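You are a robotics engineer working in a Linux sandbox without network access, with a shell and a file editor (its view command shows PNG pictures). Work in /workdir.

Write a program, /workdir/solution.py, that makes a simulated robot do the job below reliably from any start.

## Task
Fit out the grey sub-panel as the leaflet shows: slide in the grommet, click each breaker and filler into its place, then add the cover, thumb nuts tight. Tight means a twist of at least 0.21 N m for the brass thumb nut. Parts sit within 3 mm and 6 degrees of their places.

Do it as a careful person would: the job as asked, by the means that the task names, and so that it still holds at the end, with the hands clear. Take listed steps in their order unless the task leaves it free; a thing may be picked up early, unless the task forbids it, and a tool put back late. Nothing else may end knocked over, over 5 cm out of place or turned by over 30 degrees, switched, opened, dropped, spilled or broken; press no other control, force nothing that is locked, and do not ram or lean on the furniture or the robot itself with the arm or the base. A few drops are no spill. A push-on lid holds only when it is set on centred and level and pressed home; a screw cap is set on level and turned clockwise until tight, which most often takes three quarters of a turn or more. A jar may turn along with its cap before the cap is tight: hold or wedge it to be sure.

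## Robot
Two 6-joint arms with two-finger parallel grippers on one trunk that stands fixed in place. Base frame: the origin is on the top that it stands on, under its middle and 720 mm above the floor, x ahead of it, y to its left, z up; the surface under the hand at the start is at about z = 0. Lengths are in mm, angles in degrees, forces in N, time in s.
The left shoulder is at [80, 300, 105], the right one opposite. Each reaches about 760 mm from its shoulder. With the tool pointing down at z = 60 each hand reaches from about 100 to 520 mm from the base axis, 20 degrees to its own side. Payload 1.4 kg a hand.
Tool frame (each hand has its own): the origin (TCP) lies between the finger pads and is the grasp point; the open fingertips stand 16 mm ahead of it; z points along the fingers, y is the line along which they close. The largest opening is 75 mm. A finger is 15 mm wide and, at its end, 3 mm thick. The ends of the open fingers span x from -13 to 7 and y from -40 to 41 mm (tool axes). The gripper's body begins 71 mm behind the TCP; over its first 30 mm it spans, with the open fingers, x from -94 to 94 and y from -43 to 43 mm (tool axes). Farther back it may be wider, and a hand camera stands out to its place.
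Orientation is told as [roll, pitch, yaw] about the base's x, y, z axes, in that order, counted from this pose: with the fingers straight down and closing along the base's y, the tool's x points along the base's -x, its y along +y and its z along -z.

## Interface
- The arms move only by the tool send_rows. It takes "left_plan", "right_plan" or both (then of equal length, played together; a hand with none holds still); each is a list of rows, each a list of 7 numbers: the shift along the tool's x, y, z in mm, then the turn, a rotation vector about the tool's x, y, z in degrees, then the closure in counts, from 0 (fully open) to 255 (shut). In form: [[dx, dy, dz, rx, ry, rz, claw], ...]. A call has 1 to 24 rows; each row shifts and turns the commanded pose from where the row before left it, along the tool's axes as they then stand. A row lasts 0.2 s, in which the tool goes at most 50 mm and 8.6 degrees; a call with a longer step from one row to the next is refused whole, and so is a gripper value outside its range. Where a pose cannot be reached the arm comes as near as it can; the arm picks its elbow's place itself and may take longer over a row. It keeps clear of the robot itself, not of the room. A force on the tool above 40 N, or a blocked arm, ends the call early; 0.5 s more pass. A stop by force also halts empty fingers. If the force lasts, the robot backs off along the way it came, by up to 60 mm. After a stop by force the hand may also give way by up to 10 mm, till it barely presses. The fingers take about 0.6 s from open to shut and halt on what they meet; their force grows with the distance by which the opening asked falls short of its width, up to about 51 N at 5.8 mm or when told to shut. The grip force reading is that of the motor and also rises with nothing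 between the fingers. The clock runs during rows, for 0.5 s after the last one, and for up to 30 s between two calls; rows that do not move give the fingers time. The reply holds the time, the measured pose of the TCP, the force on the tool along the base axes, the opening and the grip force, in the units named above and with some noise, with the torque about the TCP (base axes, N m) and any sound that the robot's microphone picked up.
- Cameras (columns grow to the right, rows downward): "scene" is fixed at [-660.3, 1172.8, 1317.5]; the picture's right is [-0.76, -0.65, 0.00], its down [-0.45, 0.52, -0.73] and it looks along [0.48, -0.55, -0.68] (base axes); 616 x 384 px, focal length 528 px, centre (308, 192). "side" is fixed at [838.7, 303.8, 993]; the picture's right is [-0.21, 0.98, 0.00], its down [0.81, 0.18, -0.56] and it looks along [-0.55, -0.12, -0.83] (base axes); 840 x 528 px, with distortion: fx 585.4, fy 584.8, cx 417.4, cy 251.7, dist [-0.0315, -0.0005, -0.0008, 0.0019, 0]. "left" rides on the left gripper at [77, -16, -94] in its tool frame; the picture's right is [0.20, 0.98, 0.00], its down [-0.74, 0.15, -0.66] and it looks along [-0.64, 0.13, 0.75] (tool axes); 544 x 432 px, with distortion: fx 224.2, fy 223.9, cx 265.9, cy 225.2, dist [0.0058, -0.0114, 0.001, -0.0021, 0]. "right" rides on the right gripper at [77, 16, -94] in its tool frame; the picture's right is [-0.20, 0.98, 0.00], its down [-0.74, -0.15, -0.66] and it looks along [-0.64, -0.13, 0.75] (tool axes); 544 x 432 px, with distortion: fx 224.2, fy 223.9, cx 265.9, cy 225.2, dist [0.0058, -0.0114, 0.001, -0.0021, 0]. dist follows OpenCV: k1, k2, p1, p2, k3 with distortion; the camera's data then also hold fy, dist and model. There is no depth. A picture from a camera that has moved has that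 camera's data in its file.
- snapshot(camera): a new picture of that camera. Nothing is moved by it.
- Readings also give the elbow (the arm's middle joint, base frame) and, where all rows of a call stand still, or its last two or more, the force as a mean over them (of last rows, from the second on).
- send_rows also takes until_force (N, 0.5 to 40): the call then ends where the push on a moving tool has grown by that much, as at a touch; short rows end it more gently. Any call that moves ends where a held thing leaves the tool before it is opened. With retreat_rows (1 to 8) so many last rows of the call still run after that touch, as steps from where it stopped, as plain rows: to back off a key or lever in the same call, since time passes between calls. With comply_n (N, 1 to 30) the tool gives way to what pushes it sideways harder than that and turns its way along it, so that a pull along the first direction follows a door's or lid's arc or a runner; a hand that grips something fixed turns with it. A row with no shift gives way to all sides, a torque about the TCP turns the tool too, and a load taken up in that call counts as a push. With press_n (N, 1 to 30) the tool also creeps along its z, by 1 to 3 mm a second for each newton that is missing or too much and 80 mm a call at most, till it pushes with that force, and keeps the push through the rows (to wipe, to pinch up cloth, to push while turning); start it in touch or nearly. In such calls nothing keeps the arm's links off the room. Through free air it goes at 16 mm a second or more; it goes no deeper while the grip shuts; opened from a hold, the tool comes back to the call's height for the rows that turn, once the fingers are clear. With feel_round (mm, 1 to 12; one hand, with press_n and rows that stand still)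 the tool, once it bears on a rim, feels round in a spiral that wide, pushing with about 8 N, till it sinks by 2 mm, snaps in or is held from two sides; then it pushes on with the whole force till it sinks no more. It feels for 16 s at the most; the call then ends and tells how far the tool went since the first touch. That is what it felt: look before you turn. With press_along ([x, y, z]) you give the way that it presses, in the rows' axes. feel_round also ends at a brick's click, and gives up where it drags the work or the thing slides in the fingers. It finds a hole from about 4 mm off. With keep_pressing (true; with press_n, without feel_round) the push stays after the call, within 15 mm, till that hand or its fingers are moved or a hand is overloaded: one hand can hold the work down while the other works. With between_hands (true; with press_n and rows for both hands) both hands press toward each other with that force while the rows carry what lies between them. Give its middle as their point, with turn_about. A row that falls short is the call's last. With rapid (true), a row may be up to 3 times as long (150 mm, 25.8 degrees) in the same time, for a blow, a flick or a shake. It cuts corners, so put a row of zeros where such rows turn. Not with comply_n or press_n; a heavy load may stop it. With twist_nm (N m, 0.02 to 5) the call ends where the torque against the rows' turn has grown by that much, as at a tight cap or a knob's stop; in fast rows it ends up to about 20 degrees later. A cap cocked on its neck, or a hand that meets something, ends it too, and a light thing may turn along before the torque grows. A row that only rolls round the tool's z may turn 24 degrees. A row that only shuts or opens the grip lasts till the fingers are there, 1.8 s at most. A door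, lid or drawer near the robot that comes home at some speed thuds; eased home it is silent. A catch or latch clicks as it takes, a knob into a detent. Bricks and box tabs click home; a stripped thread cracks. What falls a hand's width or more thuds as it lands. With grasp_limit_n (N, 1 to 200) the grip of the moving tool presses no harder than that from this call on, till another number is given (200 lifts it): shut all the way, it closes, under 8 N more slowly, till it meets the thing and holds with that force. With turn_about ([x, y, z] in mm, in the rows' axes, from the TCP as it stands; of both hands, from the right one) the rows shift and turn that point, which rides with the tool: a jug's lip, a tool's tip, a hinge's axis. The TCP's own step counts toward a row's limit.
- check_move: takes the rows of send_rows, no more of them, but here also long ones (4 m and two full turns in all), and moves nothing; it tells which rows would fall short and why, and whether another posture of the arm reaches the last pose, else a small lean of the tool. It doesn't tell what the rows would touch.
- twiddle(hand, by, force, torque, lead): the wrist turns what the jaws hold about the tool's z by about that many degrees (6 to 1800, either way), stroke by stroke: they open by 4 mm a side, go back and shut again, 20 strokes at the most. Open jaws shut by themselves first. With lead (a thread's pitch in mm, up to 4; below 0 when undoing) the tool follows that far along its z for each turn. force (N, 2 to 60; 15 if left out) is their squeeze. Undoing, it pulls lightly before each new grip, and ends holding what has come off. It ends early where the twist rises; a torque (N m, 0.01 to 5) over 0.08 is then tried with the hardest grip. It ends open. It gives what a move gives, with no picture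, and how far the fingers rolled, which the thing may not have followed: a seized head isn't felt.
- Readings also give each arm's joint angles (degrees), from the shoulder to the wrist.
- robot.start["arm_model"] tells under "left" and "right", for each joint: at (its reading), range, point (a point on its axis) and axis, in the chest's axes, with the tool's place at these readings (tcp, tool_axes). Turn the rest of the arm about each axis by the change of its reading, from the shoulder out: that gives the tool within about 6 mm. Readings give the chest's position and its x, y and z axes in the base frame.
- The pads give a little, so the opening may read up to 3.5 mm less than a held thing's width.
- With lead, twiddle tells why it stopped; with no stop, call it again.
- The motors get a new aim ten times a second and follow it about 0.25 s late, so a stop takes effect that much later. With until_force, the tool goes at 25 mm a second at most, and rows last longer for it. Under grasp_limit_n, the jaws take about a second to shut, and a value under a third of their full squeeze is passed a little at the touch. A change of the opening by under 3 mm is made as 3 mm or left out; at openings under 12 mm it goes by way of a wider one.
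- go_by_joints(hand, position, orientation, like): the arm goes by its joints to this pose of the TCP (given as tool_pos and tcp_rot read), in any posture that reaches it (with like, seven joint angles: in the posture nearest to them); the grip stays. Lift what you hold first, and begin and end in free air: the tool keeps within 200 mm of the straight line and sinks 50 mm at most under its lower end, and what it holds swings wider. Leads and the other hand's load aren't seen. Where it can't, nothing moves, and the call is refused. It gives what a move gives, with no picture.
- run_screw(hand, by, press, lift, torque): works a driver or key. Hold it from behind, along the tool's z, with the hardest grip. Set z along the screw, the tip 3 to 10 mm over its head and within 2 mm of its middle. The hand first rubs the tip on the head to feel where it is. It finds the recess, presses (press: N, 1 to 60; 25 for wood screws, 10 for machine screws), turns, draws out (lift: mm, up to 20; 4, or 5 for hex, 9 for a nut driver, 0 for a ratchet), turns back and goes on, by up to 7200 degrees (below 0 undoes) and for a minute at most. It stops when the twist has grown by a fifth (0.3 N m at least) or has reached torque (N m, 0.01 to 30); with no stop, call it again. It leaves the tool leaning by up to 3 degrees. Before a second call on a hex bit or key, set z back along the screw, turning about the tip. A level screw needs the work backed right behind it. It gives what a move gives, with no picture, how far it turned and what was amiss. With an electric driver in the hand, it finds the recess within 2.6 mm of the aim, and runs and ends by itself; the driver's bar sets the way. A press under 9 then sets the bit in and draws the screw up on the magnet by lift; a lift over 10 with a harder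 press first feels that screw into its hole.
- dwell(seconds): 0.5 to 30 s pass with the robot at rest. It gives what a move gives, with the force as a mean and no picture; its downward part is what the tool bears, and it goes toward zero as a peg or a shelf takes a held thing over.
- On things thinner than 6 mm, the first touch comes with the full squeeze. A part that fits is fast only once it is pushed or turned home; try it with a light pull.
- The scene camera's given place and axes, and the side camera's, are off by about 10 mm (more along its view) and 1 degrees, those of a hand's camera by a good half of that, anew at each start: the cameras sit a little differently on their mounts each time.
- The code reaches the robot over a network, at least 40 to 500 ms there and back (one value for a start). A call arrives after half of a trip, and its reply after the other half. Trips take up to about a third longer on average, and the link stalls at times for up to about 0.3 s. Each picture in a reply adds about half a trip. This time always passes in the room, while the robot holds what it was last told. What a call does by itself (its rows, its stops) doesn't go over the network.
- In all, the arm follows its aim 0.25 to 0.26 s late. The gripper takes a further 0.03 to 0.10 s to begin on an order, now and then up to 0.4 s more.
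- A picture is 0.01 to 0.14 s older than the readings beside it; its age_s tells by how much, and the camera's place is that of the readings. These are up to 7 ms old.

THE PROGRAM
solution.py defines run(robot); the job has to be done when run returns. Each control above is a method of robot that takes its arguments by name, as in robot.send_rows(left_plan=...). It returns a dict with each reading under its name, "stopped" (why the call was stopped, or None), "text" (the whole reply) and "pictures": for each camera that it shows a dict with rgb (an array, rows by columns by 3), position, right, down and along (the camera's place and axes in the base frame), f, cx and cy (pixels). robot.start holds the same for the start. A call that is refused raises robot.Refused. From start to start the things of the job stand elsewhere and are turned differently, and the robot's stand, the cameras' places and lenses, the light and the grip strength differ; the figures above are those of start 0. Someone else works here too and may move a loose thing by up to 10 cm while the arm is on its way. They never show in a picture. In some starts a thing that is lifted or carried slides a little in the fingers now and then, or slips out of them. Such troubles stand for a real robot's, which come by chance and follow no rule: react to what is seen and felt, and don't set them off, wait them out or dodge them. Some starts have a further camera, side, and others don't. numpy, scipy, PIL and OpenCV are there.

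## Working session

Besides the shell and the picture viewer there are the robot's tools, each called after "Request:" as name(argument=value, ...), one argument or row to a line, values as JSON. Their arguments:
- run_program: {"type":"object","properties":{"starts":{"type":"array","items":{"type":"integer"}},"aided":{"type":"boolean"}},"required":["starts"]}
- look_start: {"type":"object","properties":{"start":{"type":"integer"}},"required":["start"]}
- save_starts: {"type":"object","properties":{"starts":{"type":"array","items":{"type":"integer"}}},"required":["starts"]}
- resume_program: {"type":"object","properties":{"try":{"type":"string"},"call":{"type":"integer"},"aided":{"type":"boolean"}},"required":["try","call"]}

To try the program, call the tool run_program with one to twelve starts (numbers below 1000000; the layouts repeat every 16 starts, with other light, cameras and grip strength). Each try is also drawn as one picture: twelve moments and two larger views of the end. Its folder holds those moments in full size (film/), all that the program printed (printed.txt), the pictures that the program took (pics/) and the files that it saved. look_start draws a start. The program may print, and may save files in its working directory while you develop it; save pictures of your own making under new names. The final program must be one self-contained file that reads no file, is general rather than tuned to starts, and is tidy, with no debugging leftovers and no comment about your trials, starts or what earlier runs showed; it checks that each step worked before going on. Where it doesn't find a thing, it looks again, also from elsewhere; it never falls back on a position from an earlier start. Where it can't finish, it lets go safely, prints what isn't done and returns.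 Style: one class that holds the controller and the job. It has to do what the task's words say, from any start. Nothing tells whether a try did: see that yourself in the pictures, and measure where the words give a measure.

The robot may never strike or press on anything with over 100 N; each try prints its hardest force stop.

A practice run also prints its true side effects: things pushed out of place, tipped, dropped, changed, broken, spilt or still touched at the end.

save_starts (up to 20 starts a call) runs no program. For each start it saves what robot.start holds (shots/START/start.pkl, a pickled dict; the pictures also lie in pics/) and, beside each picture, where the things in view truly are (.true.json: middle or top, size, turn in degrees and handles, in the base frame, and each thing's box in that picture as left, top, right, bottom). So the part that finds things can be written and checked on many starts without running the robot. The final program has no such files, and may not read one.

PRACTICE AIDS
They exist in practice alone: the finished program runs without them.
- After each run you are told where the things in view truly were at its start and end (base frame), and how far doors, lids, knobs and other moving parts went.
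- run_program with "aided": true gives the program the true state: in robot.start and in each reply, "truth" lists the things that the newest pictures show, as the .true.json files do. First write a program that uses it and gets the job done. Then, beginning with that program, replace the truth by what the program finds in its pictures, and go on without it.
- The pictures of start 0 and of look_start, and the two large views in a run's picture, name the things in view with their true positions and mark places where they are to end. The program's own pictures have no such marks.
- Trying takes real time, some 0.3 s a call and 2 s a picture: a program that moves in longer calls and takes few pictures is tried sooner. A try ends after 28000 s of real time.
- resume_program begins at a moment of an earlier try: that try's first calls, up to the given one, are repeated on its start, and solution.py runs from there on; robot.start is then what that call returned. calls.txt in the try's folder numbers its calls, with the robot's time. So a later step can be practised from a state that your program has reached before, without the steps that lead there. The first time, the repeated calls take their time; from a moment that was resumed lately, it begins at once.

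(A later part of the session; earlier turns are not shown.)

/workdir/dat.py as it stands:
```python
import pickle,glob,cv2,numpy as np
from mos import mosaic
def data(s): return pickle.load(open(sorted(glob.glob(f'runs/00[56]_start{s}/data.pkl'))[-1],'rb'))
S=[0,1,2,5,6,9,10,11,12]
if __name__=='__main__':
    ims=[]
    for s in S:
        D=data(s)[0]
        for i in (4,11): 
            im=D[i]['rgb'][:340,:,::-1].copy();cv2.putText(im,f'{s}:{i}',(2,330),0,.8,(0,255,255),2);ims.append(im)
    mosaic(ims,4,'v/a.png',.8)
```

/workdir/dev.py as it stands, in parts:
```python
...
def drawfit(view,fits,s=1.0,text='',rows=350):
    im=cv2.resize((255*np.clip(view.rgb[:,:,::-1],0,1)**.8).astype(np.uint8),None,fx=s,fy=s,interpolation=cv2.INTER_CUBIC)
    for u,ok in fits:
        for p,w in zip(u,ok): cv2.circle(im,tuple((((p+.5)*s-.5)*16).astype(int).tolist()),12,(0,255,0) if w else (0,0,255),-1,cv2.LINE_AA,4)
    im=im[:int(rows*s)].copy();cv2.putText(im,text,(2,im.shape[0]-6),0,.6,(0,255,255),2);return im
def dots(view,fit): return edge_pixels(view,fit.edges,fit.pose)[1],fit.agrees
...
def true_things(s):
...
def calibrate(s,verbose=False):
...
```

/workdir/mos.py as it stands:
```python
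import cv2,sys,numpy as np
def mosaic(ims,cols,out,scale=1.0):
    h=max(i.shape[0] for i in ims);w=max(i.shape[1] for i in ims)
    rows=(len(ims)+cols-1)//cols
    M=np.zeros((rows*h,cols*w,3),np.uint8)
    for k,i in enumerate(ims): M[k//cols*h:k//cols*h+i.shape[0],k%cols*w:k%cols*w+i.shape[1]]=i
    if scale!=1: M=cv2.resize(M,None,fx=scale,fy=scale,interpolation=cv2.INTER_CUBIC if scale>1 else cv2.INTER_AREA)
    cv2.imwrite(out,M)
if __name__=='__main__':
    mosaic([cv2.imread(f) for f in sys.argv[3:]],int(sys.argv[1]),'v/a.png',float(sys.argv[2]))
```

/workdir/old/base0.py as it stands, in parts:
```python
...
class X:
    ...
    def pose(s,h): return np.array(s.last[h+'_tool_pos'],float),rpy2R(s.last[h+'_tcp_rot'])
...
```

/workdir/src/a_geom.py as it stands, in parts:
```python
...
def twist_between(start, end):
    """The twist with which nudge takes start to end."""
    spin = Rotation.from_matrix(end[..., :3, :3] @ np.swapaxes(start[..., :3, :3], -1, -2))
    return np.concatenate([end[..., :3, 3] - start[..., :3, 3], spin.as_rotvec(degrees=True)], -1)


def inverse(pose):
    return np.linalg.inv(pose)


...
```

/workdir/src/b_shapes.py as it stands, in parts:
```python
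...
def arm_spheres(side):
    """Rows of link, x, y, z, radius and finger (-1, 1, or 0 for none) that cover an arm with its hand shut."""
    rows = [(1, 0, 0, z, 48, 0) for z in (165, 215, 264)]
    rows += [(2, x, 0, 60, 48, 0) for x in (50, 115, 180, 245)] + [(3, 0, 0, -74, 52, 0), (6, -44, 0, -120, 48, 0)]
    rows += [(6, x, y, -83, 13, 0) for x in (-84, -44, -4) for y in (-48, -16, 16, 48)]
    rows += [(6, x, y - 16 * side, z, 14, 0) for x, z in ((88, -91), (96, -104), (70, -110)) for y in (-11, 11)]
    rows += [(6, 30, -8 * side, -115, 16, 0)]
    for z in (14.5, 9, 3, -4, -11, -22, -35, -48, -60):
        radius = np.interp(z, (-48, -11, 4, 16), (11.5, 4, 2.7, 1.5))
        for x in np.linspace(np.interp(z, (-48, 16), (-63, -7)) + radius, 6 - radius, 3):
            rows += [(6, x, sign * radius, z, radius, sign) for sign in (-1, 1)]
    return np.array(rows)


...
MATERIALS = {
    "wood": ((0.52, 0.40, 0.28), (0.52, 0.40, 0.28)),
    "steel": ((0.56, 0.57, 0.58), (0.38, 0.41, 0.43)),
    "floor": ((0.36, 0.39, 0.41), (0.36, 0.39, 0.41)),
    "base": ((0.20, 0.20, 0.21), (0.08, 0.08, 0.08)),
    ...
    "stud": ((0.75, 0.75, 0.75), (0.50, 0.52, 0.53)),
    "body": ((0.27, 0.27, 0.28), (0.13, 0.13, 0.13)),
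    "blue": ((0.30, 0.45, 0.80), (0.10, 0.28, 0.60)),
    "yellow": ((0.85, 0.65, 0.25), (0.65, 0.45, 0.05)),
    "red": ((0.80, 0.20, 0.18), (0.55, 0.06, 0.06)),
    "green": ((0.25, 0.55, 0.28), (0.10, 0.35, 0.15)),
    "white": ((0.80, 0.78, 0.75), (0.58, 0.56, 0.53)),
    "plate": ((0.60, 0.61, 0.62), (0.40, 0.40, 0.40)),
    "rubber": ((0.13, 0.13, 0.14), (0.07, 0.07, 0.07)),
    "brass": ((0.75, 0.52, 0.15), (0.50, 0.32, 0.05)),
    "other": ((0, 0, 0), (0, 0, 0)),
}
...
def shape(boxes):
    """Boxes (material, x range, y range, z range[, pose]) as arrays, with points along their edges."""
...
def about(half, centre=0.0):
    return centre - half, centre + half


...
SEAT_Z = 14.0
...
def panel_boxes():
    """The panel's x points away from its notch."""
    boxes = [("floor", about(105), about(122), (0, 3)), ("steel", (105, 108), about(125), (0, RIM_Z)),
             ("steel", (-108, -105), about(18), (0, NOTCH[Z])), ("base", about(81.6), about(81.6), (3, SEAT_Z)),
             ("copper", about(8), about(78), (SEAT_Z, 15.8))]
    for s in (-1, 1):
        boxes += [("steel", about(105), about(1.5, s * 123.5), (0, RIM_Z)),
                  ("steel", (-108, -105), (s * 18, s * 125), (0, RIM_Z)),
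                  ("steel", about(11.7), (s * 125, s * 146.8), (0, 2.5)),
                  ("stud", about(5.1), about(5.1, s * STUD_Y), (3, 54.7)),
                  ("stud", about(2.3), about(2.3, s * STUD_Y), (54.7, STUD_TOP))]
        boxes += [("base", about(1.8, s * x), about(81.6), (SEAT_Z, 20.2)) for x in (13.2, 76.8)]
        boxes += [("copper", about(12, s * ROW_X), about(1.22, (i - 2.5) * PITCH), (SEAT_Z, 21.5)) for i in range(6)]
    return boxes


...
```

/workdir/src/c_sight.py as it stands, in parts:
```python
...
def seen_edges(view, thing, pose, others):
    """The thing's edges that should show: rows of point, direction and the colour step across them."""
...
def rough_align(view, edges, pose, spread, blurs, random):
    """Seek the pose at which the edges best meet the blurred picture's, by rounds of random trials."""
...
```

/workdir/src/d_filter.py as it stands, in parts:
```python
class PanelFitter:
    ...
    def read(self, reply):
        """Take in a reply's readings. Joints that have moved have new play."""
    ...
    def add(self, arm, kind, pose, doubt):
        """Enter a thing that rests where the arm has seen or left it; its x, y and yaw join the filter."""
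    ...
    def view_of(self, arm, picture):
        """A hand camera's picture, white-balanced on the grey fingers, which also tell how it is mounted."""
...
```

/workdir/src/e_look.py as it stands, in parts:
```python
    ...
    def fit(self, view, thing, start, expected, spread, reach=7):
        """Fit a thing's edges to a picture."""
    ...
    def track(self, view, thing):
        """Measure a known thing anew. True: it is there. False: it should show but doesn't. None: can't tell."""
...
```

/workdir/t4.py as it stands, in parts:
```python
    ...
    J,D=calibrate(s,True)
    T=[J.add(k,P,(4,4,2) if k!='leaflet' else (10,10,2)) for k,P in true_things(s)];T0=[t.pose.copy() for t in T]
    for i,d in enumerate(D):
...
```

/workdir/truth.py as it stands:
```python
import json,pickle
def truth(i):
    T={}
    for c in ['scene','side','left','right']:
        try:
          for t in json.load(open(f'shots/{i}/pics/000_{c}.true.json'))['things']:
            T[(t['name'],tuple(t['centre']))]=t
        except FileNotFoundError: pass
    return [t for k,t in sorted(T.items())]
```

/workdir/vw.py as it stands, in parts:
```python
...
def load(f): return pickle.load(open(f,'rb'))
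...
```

```bash
cd /workdir; L=runs/009_start10/log.txt; for k in 'enter yellow' 'enter white'; do grep -m1 -A42 "$k" $L | grep -v 'miss\|send . [0-9]*  t' | cut -c1-190; done; ls runs/009_start10/ov | sort -n | tr '\n' ' '
```

```text
CK 133 enter yellow cpu 11
  #135 look l pTrue pan69:0.80/0.5 gre123:0.64/0.0! gro117:0.76/0.8 blu102:0.69/0.3 lea114:0.93/0.8! cov75:0.90/0.2
     load True 0.73 [-1.13  0.52  0.96  0.2   0.19 -0.13]
  #137 look l pTrue pan69:0.80/0.8 gre123:0.41/0.5! blu102:0.67/0.6 gro117:0.64/0.5 cov75:0.91/0.3!
     load True 0.62 [-0.33  0.22  0.44 -0.1   0.02 -0.06]
     == settle [-0.2   0.04 10.57 -0.02  0.27  0.04]
  #142 send l 7 {'press_n': 4} t286 F[-0.3, -0.6, 2.1] M[-0.01, 0.05, -0.02] w57.5 
     == press [-0.03 -2.31  6.01 -0.33  0.07  0.02]
  #143 send l 3 {'press_n': 8, 'feel_round': 4} t303 F[1.6, -0.1, 8.5] M[-0.03, 0.1, -0.03] w57.5 the left tool went since the first touch: [0.2, 0.0, 0.3]
     == press [ 0.22 -2.01  5.69 -1.73 -0.72 -0.13]
  #145 look l pTrue pan69:0.79/0.5 gre123:0.38/2.9! blu102:0.61/0.7 gro117:0.82/0.4 cov75:0.71/0.2!
     load True 0.65 [-0.28  0.19 -0.02 -0.2  -0.37 -0.05]
     == settle [-0.77  0.13 10.55  0.22 -0.01 -0.25]
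  #152 send l 7 {'press_n': 4} t314 F[0.0, 0.8, 2.7] M[0.02, -0.07, -0.03] w57.5 
     == press [ 1.22 -1.6   6.8  -0.28 -0.6  -0.17]
  #153 send l 3 {'press_n': 8, 'feel_round': 4} t332 F[-3.1, 0.3, 10.0] M[-0.03, -0.22, 0.05] w57.5 the left tool went since the first touch: [0.6, 1.0, -0.2]
     == press [ 1.22 -1.94  5.66 -3.26  1.34 -0.87]
CK 289 enter white cpu 24
  #291 look l pTrue pan69:0.73/0.6 yel141:0.88/0.3! whi90:0.68/1.3 gre123:0.20/4.0! gro117:0.73/0.2 blu102:0.67/0.3 cov75:0.70/0.6
     load True 0.72 [-0.42  0.54  1.07  0.06  0.22 -0.16]
  #293 look l pTrue pan69:0.68/0.6 yel141:0.68/0.4 whi90:0.68/1.6 blu135:0.64/0.3 yel129:0.19/2.5! gre123:0.19/4.1! gro117:0.73/0.5 blu102:0.70/0.3
     load True 0.6 [ 0.01  0.2   0.06 -0.12  0.07 -0.12]
     == settle [ 0.1  -0.67 10.41 -0.38 -0.05 -0.07]
  #297 send l 7 {'press_n': 4} t619 F[2.2, 1.1, 4.3] M[0.07, 0.15, 0.05] w57.1 
     == press [ 0.16 -1.68  9.53 -0.69 -0.34  0.01]
  #298 send l 3 {'press_n': 8, 'feel_round': 4} t636 F[-0.3, 0.6, 9.5] M[-0.03, 0.18, -0.03] w57.1 the left tool went since the first touch: [-0.7, -1.1, -3.2]
     == press [-0.81 -4.69  5.87 -3.88  0.01 -0.76]
  #300 look l pTrue pan69:0.73/1.3 yel141:0.82/0.7 whi90:0.66/1.4 blu135:0.60/0.4 yel129:0.14/0.2! gre123:0.22/0.4! gro117:0.73/0.5 blu102:0.72/0.2
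     load True 0.65 [-0.14  0.11  0.01 -0.09 -0.11 -0.02]
     == settle [-0.01  0.94 11.23  0.24 -0.02  0.11]
  #307 send l 7 {'press_n': 4} t648 F[-0.5, -1.6, 4.3] M[0.05, 0.17, 0.09] w57.1 
     == press [ 0.18  1.22 11.24  0.34 -0.52  0.2 ]
  #308 send l 3 {'press_n': 8, 'feel_round': 4} t665 F[-0.1, -4.1, 10.2] M[0.05, 0.26, 0.03] w57.1 the left tool went since the first touch: [0.0, 0.3, -0.5]
     == press [ 0.08 -0.54 10.07 -5.07  0.58  0.83]
  #310 look l pTrue pan69:0.70/1.6 yel141:0.67/0.6 whi90:0.65/1.4 blu135:0.59/0.3 yel129:0.09/0.2! gre123:0.15/0.7! gro117:0.73/0.3 blu102:0.71/0.2
1.jpg 2.jpg 6.jpg 9.jpg 11.jpg 13.jpg 15.jpg 18.jpg 20.jpg 24.jpg 26.jpg 29.jpg 31.jpg 34.jpg 37.jpg 39.jpg 42.jpg 49.jpg 51.jpg 60.jpg 63.jpg 66.jpg 73.jpg 79.jpg 83.jpg 86.jpg 93.jpg 95.jpg 104.jpg 107.jpg 110.jpg 117.jpg 124.jpg 127.jpg 130.jpg 135.jpg 137.jpg 145.jpg 155.jpg 165.jpg 180.jpg 183.jpg 186.jpg 191.jpg 197.jpg 200.jpg 203.jpg 208.jpg 210.jpg 221.jpg 225.jpg 228.jpg 235.jpg 241.jpg 244.jpg 247.jpg 252.jpg 254.jpg 262.jpg 265.jpg 268.jpg 274.jpg 280.jpg 283.jpg 286.jpg 291.jpg 293.jpg 300.jpg 310.jpg 320.jpg 
```

```bash
cd /workdir; cat > ovs.py <<'E'
import sys,cv2,glob
from mos import mosaic
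run=sys.argv[1];cols=int(sys.argv[2]);sc=float(sys.argv[3]);box=[int(v) for v in sys.argv[4].split(',')] if ',' in sys.argv[4] else None
ims=[]
for n in sys.argv[5 if box else 4:]:
    im=cv2.imread(f'runs/{run}/ov/{n}.jpg')
    if box: im=im[box[1]:box[3],box[0]:box[2]].copy();cv2.putText(im,n,(2,im.shape[0]-6),0,.6,(0,255,255),2)
    ims.append(im)
mosaic(ims,cols,'v/a.png',sc)
E
python3 ovs.py 009_start10 3 1.1 200,60,660,440 95 104 137 145 180 293
```

```text
(no output)
```

View /workdir/v/a.png

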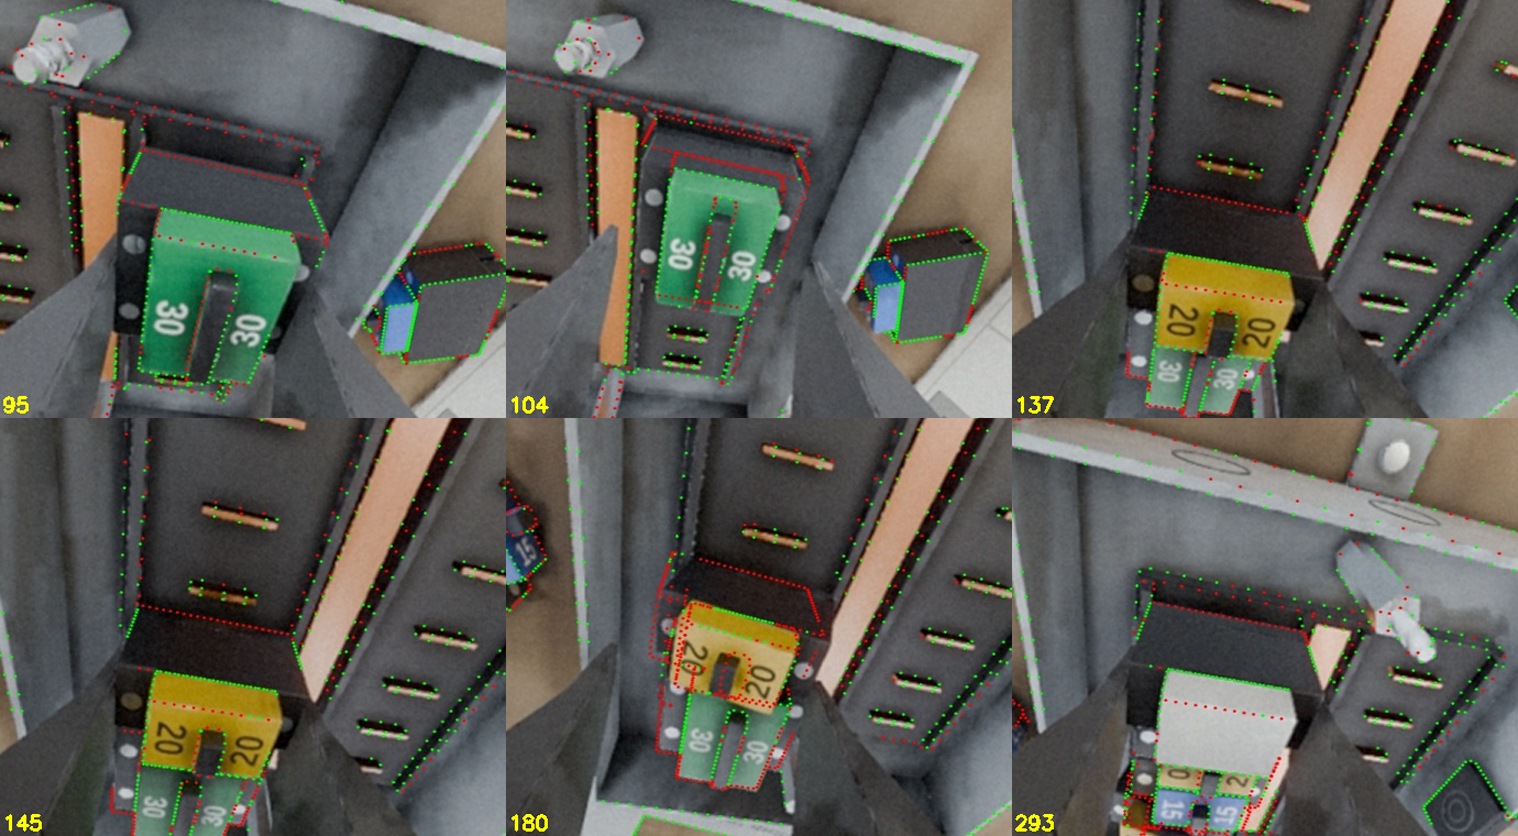

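```bash
cd /workdir; df -h . | tail -1; ls runs/009_start10/pics | head -5; cat > zz.py <<'E'
import sys,cv2,glob,numpy as np
from mos import mosaic
run=sys.argv[1];ims=[]
for a in sys.argv[4:]:
    n,*b=map(int,a.split(','));f=[f for f in glob.glob(f'runs/{run}/pics/%03d_*.png'%n)][0]
    im=cv2.imread(f)[b[1]:b[3],b[0]:b[2]];im=(255*(im/255.)**.65).astype(np.uint8);k=float(sys.argv[3]);ims.append(cv2.resize(im,None,fx=k,fy=k,interpolation=cv2.INTER_CUBIC))
mosaic(ims,int(sys.argv[2]),'v/a.png',1)
E
ls runs/009_start10/pics/*.png | sed -n '24,40p' | xargs -n1 basename | tr '\n' ' '
```

```text
/dev/vda        252G  3.1G   79G   4% /
000_left.json
000_left.png
000_right.json
000_right.png
000_scene.json
078_left.png 082_left.png 085_left.png 094_left.png 101_left.png 106_left.png 109_left.png 117_left.png 120_left.png 130_left.png 134_right.png 137_right.png 145_right.png 152_right.png 156_left.png 159_left.png 165_left.png 
```

```bash
cd /workdir; sed -i "s|f=\[f for f in glob.glob(f'runs/{run}/pics/%03d_\*.png'%n)\]\[0\]|f=[f for f in sorted(glob.glob(f'runs/{run}/pics/*.png')) if '/000_' not in f][sorted(int(x.split('/')[-1][:-4]) for x in glob.glob(f'runs/{run}/ov/*.jpg')).index(n)]|" zz.py; python3 zz.py 009_start10 3 2.6 95,170,40,370,240 104,170,40,370,240 137,150,60,350,260 293,170,60,370,260 180,150,60,350,260 60,170,40,370,240
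```

```text
(no output)
```

View /workdir/v/a.png

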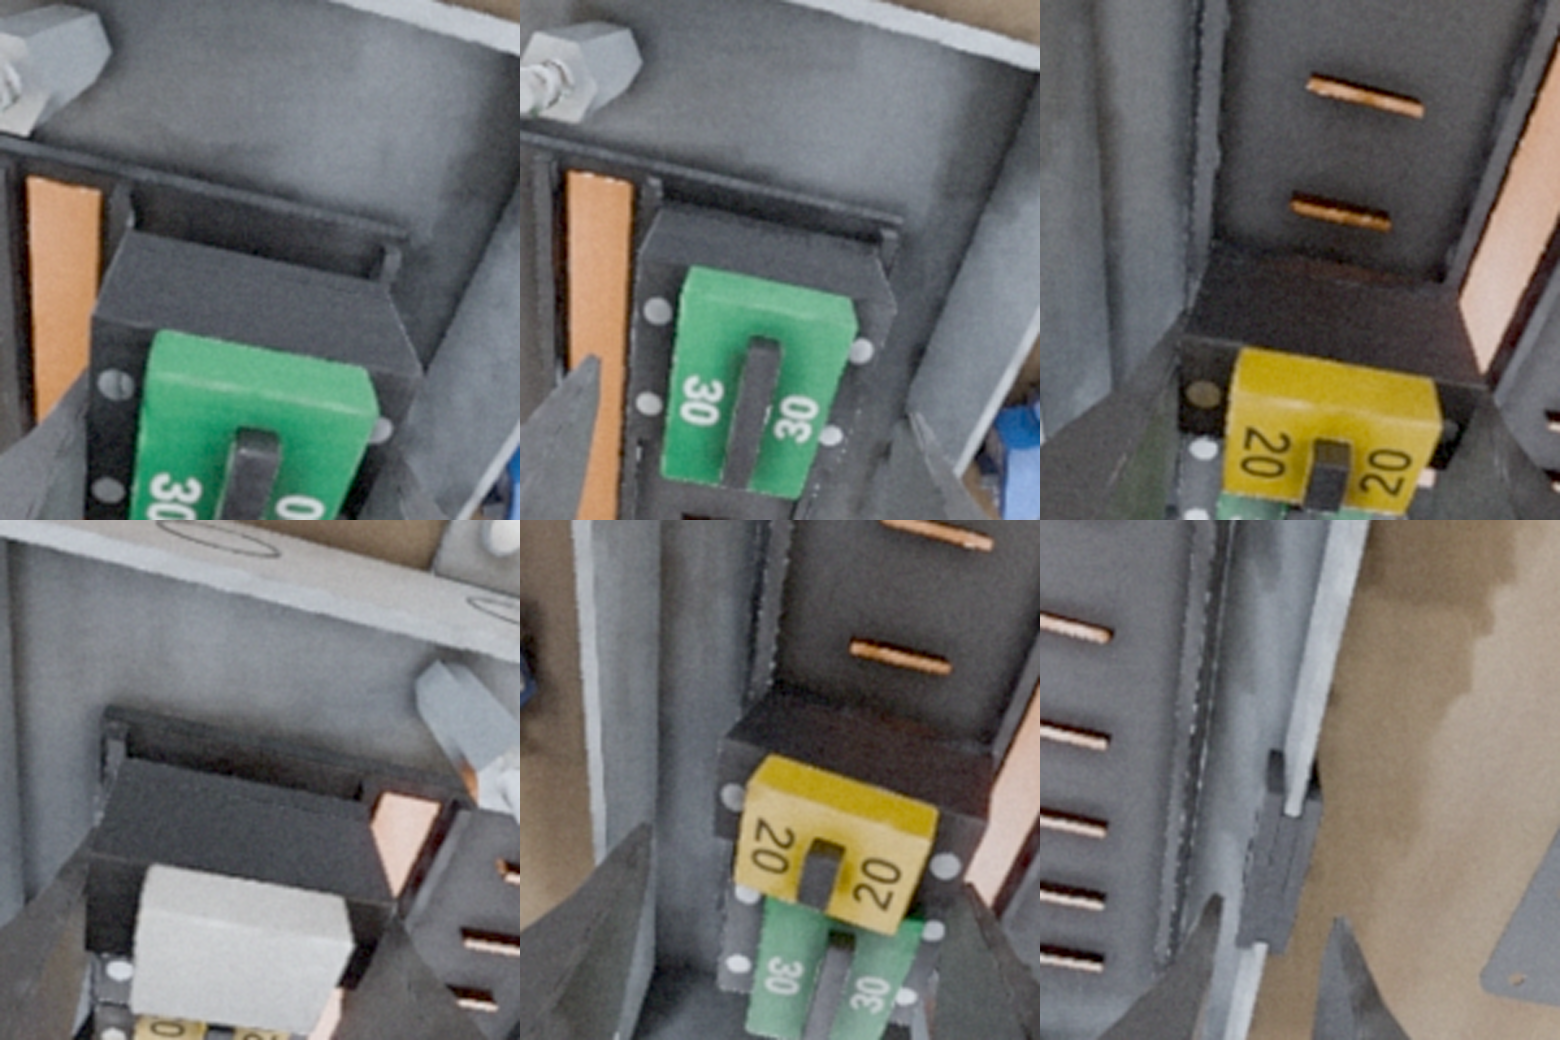

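```bash
cd /workdir; L=runs/009_start10/log.txt; sed -n '/#165 look/,/#180 look/p;/#208 look/,/#221 look/p;/#254 look/,/#262 look/p' $L | grep -v 'miss\|send . [0-9]*  t' | cut -c1-170; ls runs/009_start10/film; python3 -c "
import cv2
im=cv2.imread('runs/009_start10/film.png');cv2.imwrite('v/a.png',im[600:])"
```

```text
  #165 look l pTrue pan69:0.77/1.5 gre123:0.43/1.6! blu102:0.61/0.7 gro117:0.82/0.3 cov75:0.91/0.1!
     load True 0.63 [ 1.1   0.03  0.04 -0.03  1.43  0.04]
     == settle [ 0.82  1.09 12.06  0.28 -0.36  0.29]
  #172 send l 7 {'press_n': 4} t372 F[-1.4, -0.7, 3.6] M[0.01, 0.05, 0.04] w57.5 
     == press [ 0.95  1.39  9.66  0.39 -0.47  0.19]
  #173 send l 3 {'press_n': 8, 'feel_round': 4} t389 F[-6.3, -3.2, 12.0] M[0.38, -0.24, 0.03] w57.5 the left tool went since the first touch: [0.1, -0.7, -4.2]
     == press [ 0.54  1.26  4.52 -0.4   1.01 -1.78]
  #174 send l 8 {'press_n': 18} t391 F[-6.0, -1.1, 16.2] M[0.43, -0.16, -0.02] w57.5 
     == press [ 0.65  1.36  4.22 -0.39  1.01 -1.78]
  #175 send l 8 {'press_n': 30} t394 F[-7.0, -0.9, 28.0] M[0.62, -0.24, -0.03] w57.5 
     == press [ 0.48  1.55  2.72 -0.68  0.71 -2.09]
  #176 send l 8 {'press_n': 30} t396 F[-8.1, -1.5, 27.8] M[0.73, -0.34, -0.03] w57.5 
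     == press [-0.11  1.27  0.3  -0.87  0.91 -2.09]
  #177 send l 4 {'press_n': 2} t398 F[-9.6, -2.2, 10.8] M[0.37, -0.41, 0.0] w57.5 
     == press [ 0.8   0.68  4.03 -0.68  0.51 -2.19]
  #180 look l pTrue pan69:0.74/1.3 yel129:0.20/10.0! gre123:0.36/4.2! blu102:0.65/0.4 gro117:0.61/0.3 cov75:0.87/0.5
  #208 look l pTrue pan69:0.83/0.9 gre123:0.32/3.9! yel129:0.34/10.0! gro117:0.71/0.1 blu102:0.56/0.3 whi90:0.49/1.3!
     load True 0.73 [-0.29  0.85  0.38 -0.38  0.26 -0.01]
  #210 look l pTrue pan69:0.86/0.5 gre123:0.39/3.8! yel129:0.17/2.9! blu102:0.61/0.6
     load True 0.69 [ 0.23  0.31 -0.12 -0.27  0.17  0.05]
     == settle [-0.48  0.03 10.31 -0.04  0.22  0.  ]
  #215 send l 7 {'press_n': 4} t467 F[0.1, -0.3, 3.5] M[-0.07, 0.05, 0.01] w57.5 
     == press [ 0.68 -0.36  4.31 -0.23 -0.28 -0.  ]
  #216 send l 8 {'press_n': 18} t469 F[-0.4, -2.3, 15.6] M[-0.14, 0.13, 0.04] w57.5 
     == press [ 0.79 -0.43  1.16 -0.03 -0.78 -0.01]
  #217 send l 8 {'press_n': 30} t472 F[-0.9, -4.3, 26.9] M[-0.49, 0.99, 0.02] w57.5 heard: snap
     == press [-0.88 -0.37 -4.    0.37 -1.28 -0.01]
  #218 send l 4 {'press_n': 2} t473 F[-3.7, -2.3, 6.4] M[-0.04, -0.1, -0.01] w57.5 
     == press [ 0.76 -0.48 -1.46  0.37 -1.58 -0.01]
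  #221 look l pTrue pan69:0.84/0.3 gre123:0.33/3.5! yel129:0.21/2.6! blu135:0.67/1.2 blu102:0.60/0.5 red105:0.85/1.1
  #254 look l pTrue pan69:0.82/0.5 yel129:0.33/10.3! gre123:0.30/6.8! blu135:0.61/0.2 blu102:0.53/0.5 whi90:0.75/1.4
     load True 0.73 [-0.35  0.18  0.08 -0.14 -0.34 -0.02]
     == settle [ 0.86  0.11 11.08  0.05  0.06 -0.03]
  #256 send l 7 {'press_n': 4} t545 F[0.9, -2.4, 3.7] M[-0.05, 0.06, 0.03] w57.5 
     == press [ 0.68 -0.32  4.05 -0.15 -0.14 -0.04]
  #257 send l 8 {'press_n': 18} t547 F[-2.8, -1.6, 14.0] M[-0.11, 0.08, 0.02] w57.5 
     == press [ 0.75 -0.49  0.55 -0.06 -1.04 -0.07]
  #258 send l 8 {'press_n': 30} t550 F[-0.2, -4.1, 26.7] M[-0.35, 0.86, 0.05] w57.5 heard: snap
     == press [-0.84 -0.18 -3.94 -0.06 -0.95 -0.17]
  #259 send l 4 {'press_n': 2} t551 F[-3.3, -1.1, 8.4] M[-0.09, -0.06, -0.04] w57.5 
     == press [ 0.72 -0.4  -1.8  -0.06 -1.25 -0.08]
  #262 look l pTrue pan69:0.82/0.7 gre123:0.29/3.7! yel129:0.36/9.6! blu135:0.65/0.4 yel141:0.85/0.9 blu102:0.51/0.5 whi90:0.67/0.7 red105:0.72/1.0
00_0s.png
01_32s.png
02_57s.png
03_98s.png
04_124s.png
05_159s.png
06_199s.png
07_258s.png
08_360s.png
09_485s.png
10_601s.png
11_723s.png
```

View /workdir/v/a.png

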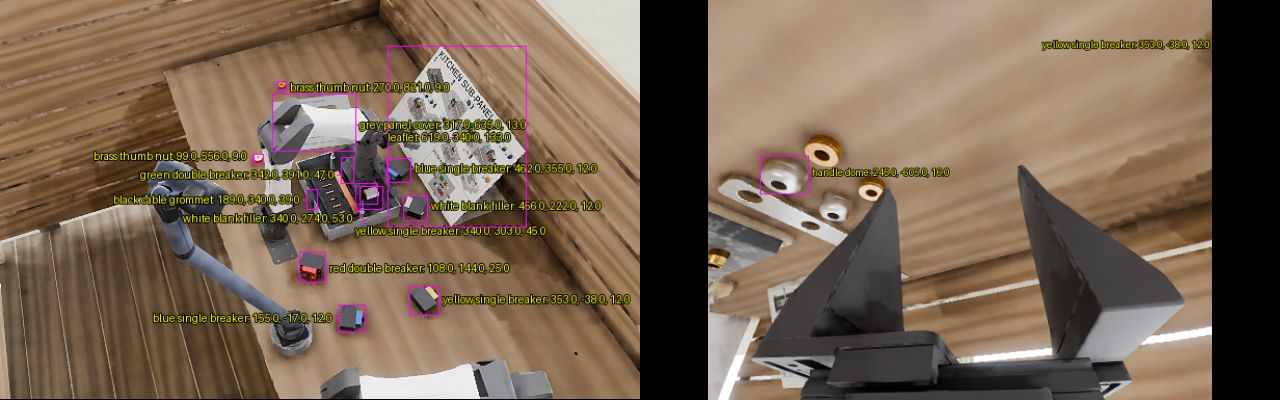

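```bash
cd /workdir; cat > t15.py <<'E'
from dev import *
for n in (37,104,133,191,289):
    try: d=pickle.load(open(f'runs/009_start10/ck/{n}.pkl','rb'))
    except FileNotFoundError: continue
    sd=np.sqrt(np.diag(d['covariance']))
    print(n,d['trunk_errors'],sd[:3],d['panel'].pose[:2,3])
    if n in(37,289):
      for a in d['arms']: print('   ',a.errors[:18],a.errors[24:])
for n in sorted(int(f.split('/')[-1][:-4]) for f in glob.glob('runs/009_start10/ck/*')):
    d=pickle.load(open(f'runs/009_start10/ck/{n}.pkl','rb'));a=d['arms'][1]
    if a.load and 'goal_now' in d: print(n,a.load.kind,'camera side y',(d['goal_now']@inverse(a.load.grip))[1,0].round(1),end='; ')
E
export OMP_NUM_THREADS=1 OPENBLAS_NUM_THREADS=1; python3 t15.py
```

```text
37 [-7.05  0.02 -0.72] [1.48 0.09 0.15] [298.21 334.81]
    [-1.8  -0.68  0.36  2.59  2.11 -0.37 -0.02  0.23 -0.1  -0.01 -0.01 -0.03  0.    0.04  0.    0.1   1.14  0.  ] [ -0.03   0.27  -0.48 -10.48  -0.56   8.44   0.51   0.28   0.16]
    [-0.87  0.3  -1.32  0.44 -0.99 -0.46 -0.04  0.16  0.01 -0.   -0.01 -0.    0.    0.03 -0.    0.14  0.96  0.  ] [ 0.36 -0.13 -0.29 -4.15  3.01  0.39 -0.38 -0.4  -0.34]
104 [-3.02 -0.04 -0.59] [0.96 0.05 0.09] [298.28 335.54]
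133 [-3.42 -0.03 -0.55] [0.7  0.04 0.08] [298.28 334.72]
289 [-3.42 -0.04 -0.59] [0.59 0.03 0.06] [298.17 335.37]
    [-1.99 -0.49  0.84  2.07  2.18  0.    0.11  0.26 -0.13  0.01 -0.01 -0.05  0.    0.02  0.    0.09  1.11 -0.  ] [  0.65   0.36  -1.17 -10.48  -0.23   8.47   0.62   0.24   0.27]
    [-0.73  0.02 -0.08 -0.68 -1.01 -0.4   0.01  0.16 -0.03 -0.18  0.01 -0.01  0.    0.02 -0.01  0.26  0.42  0.  ] [ 0.46 -0.29 -1.84 -4.07  2.93  0.44 -0.4  -0.48 -0.37]
47 grommet camera side y -1.0; 91 green camera side y 1.0; 133 yellow camera side y -1.0; 206 blue camera side y 1.0; 250 yellow camera side y 1.0; 289 white camera side y -1.0; 
```

```bash
cd /workdir; python3 - <<'E'
p='src/b_shapes.py';s=open(p).read()
for a,b in [('"body": ((0.27, 0.27, 0.28), (0.13, 0.13, 0.13))','"body": [(0.17, 0.17, 0.18)] * 2'),
('"wood": ((0.52, 0.40, 0.28), (0.52, 0.40, 0.28))','"wood": [(0.52, 0.40, 0.28)] * 2'),
('"floor": ((0.36, 0.39, 0.41), (0.36, 0.39, 0.41))','"floor": [(0.36, 0.39, 0.41)] * 2'),
('"blue": ((0.30, 0.45, 0.80), (0.10, 0.28, 0.60))','"blue": [(0.20, 0.36, 0.70)] * 2'),
('"yellow": ((0.85, 0.65, 0.25), (0.65, 0.45, 0.05))','"yellow": [(0.77, 0.57, 0.14)] * 2'),
('"red": ((0.80, 0.20, 0.18), (0.55, 0.06, 0.06))','"red": [(0.68, 0.13, 0.12)] * 2'),
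('"green": ((0.25, 0.55, 0.28), (0.10, 0.35, 0.15))','"green": [(0.18, 0.48, 0.23)] * 2'),
('"white": ((0.80, 0.78, 0.75), (0.58, 0.56, 0.53))','"white": [(0.74, 0.73, 0.70)] * 2'),
('"plate": ((0.60, 0.61, 0.62), (0.40, 0.40, 0.40))','"plate": [(0.60, 0.61, 0.62)] * 2'),
('"rubber": ((0.13, 0.13, 0.14), (0.07, 0.07, 0.07))','"rubber": [(0.12, 0.12, 0.13)] * 2'),
('"brass": ((0.75, 0.52, 0.15), (0.50, 0.32, 0.05))','"brass": [(0.65, 0.44, 0.10)] * 2'),
('"other": ((0, 0, 0), (0, 0, 0))','"other": [(0, 0, 0)] * 2'),
('''        boxes += [("base", about(1.8, s * x), about(81.6), (SEAT_Z, 20.2)) for x in (13.2, 76.8)]
''','''        boxes += [("base", about(1.8, s * x), about(78), (SEAT_Z, 20.2)) for x in (13.2, 76.8)]
        boxes += [("base", about(81.6), (s * 78, s * 81.6), (SEAT_Z, 20.2))]
'''),
('''        for x in np.linspace(np.interp(z, (-48, 16), (-63, -7)) + radius, 6 - radius, 3):
            rows += [(6, x, sign * radius, z, radius, sign) for sign in (-1, 1)]
''','''        edge = np.interp(z, (-48, 16), (-62, -6))
        for sign in (-1, 1):
            rows += [(6, x, sign * radius, z, radius, sign) for x in np.linspace(edge + radius, 6 - radius, 3)]
            rows += [(6, x, 0, z, 0, sign) for x in (edge, 6) if z > -40]
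''')]:
    assert a in s,a;s=s.replace(a,b)
open(p,'w').write(s)
E
cat > t16.py <<'E'
from dev import *
from scipy.optimize import least_squares
R=[];ims=[]
for s in (0,2,5,6,10,12):
    J,D=calibrate(s);P=[P for k,P in true_things(s) if k=='leaflet'][0];t=J.add(J.arms[0],'leaflet',P,(10,10,2));W=[]
    for i,d in enumerate(D):
        J.read(d['read']);arm=J.arms[d['hand']=='left'];v=J.view_of(arm,d);J.track(v,J.panel)
        sp=np.diag(np.square([8,8,8,.3,3,1.]));e=seen_edges(v,t,P,[])
        if len(e)<50: continue
        f=J.fit(v,t,rough_align(v,e,P,sp,(5,3,2),J.random),P,sp)
        if f and f.share>.6 and f.agrees.sum()>50:
            W.append(twist_between(P,f.pose))
            if f.agrees.sum()>75: ims.append(drawfit(v,[dots(v,f)],text=f'{s}:{i}'))
    W=np.array(W);print(s,len(W),np.median(W,0),W.std(0))
mosaic(ims[::len(ims)//6][:6],3,'v/a.png',.9)
E
sed -i 's/T=\[J.add(k,P,/T=[J.add(J.arms[0],k,P,/' t4.py; export OMP_NUM_THREADS=1 OPENBLAS_NUM_THREADS=1; python3 t16.py
```

```text
0 10 [ 1.74 -6.77  3.77  0.06  0.64 -0.71] [1.57 1.19 1.83 0.09 0.42 0.25]
2 13 [ 1.03  7.99  3.21 -0.14  0.92  1.09] [4.66 2.8  5.69 0.06 0.29 0.28]
5 14 [-0.83  1.71  2.72  0.01  0.87 -0.33] [1.44 1.62 1.18 0.03 0.46 0.18]
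6 13 [-2.32 11.16  3.37 -0.11  0.98  1.16] [1.85 0.64 1.44 0.06 0.44 0.2 ]
10 8 [  4.28 -11.11   2.01   0.11   0.71  -0.82] [1.87 2.51 1.31 0.04 0.28 0.21]
12 12 [ -4.93 -15.04   3.32   0.13   1.17  -1.68] [4.87 6.11 4.64 0.07 1.27 0.41]
```

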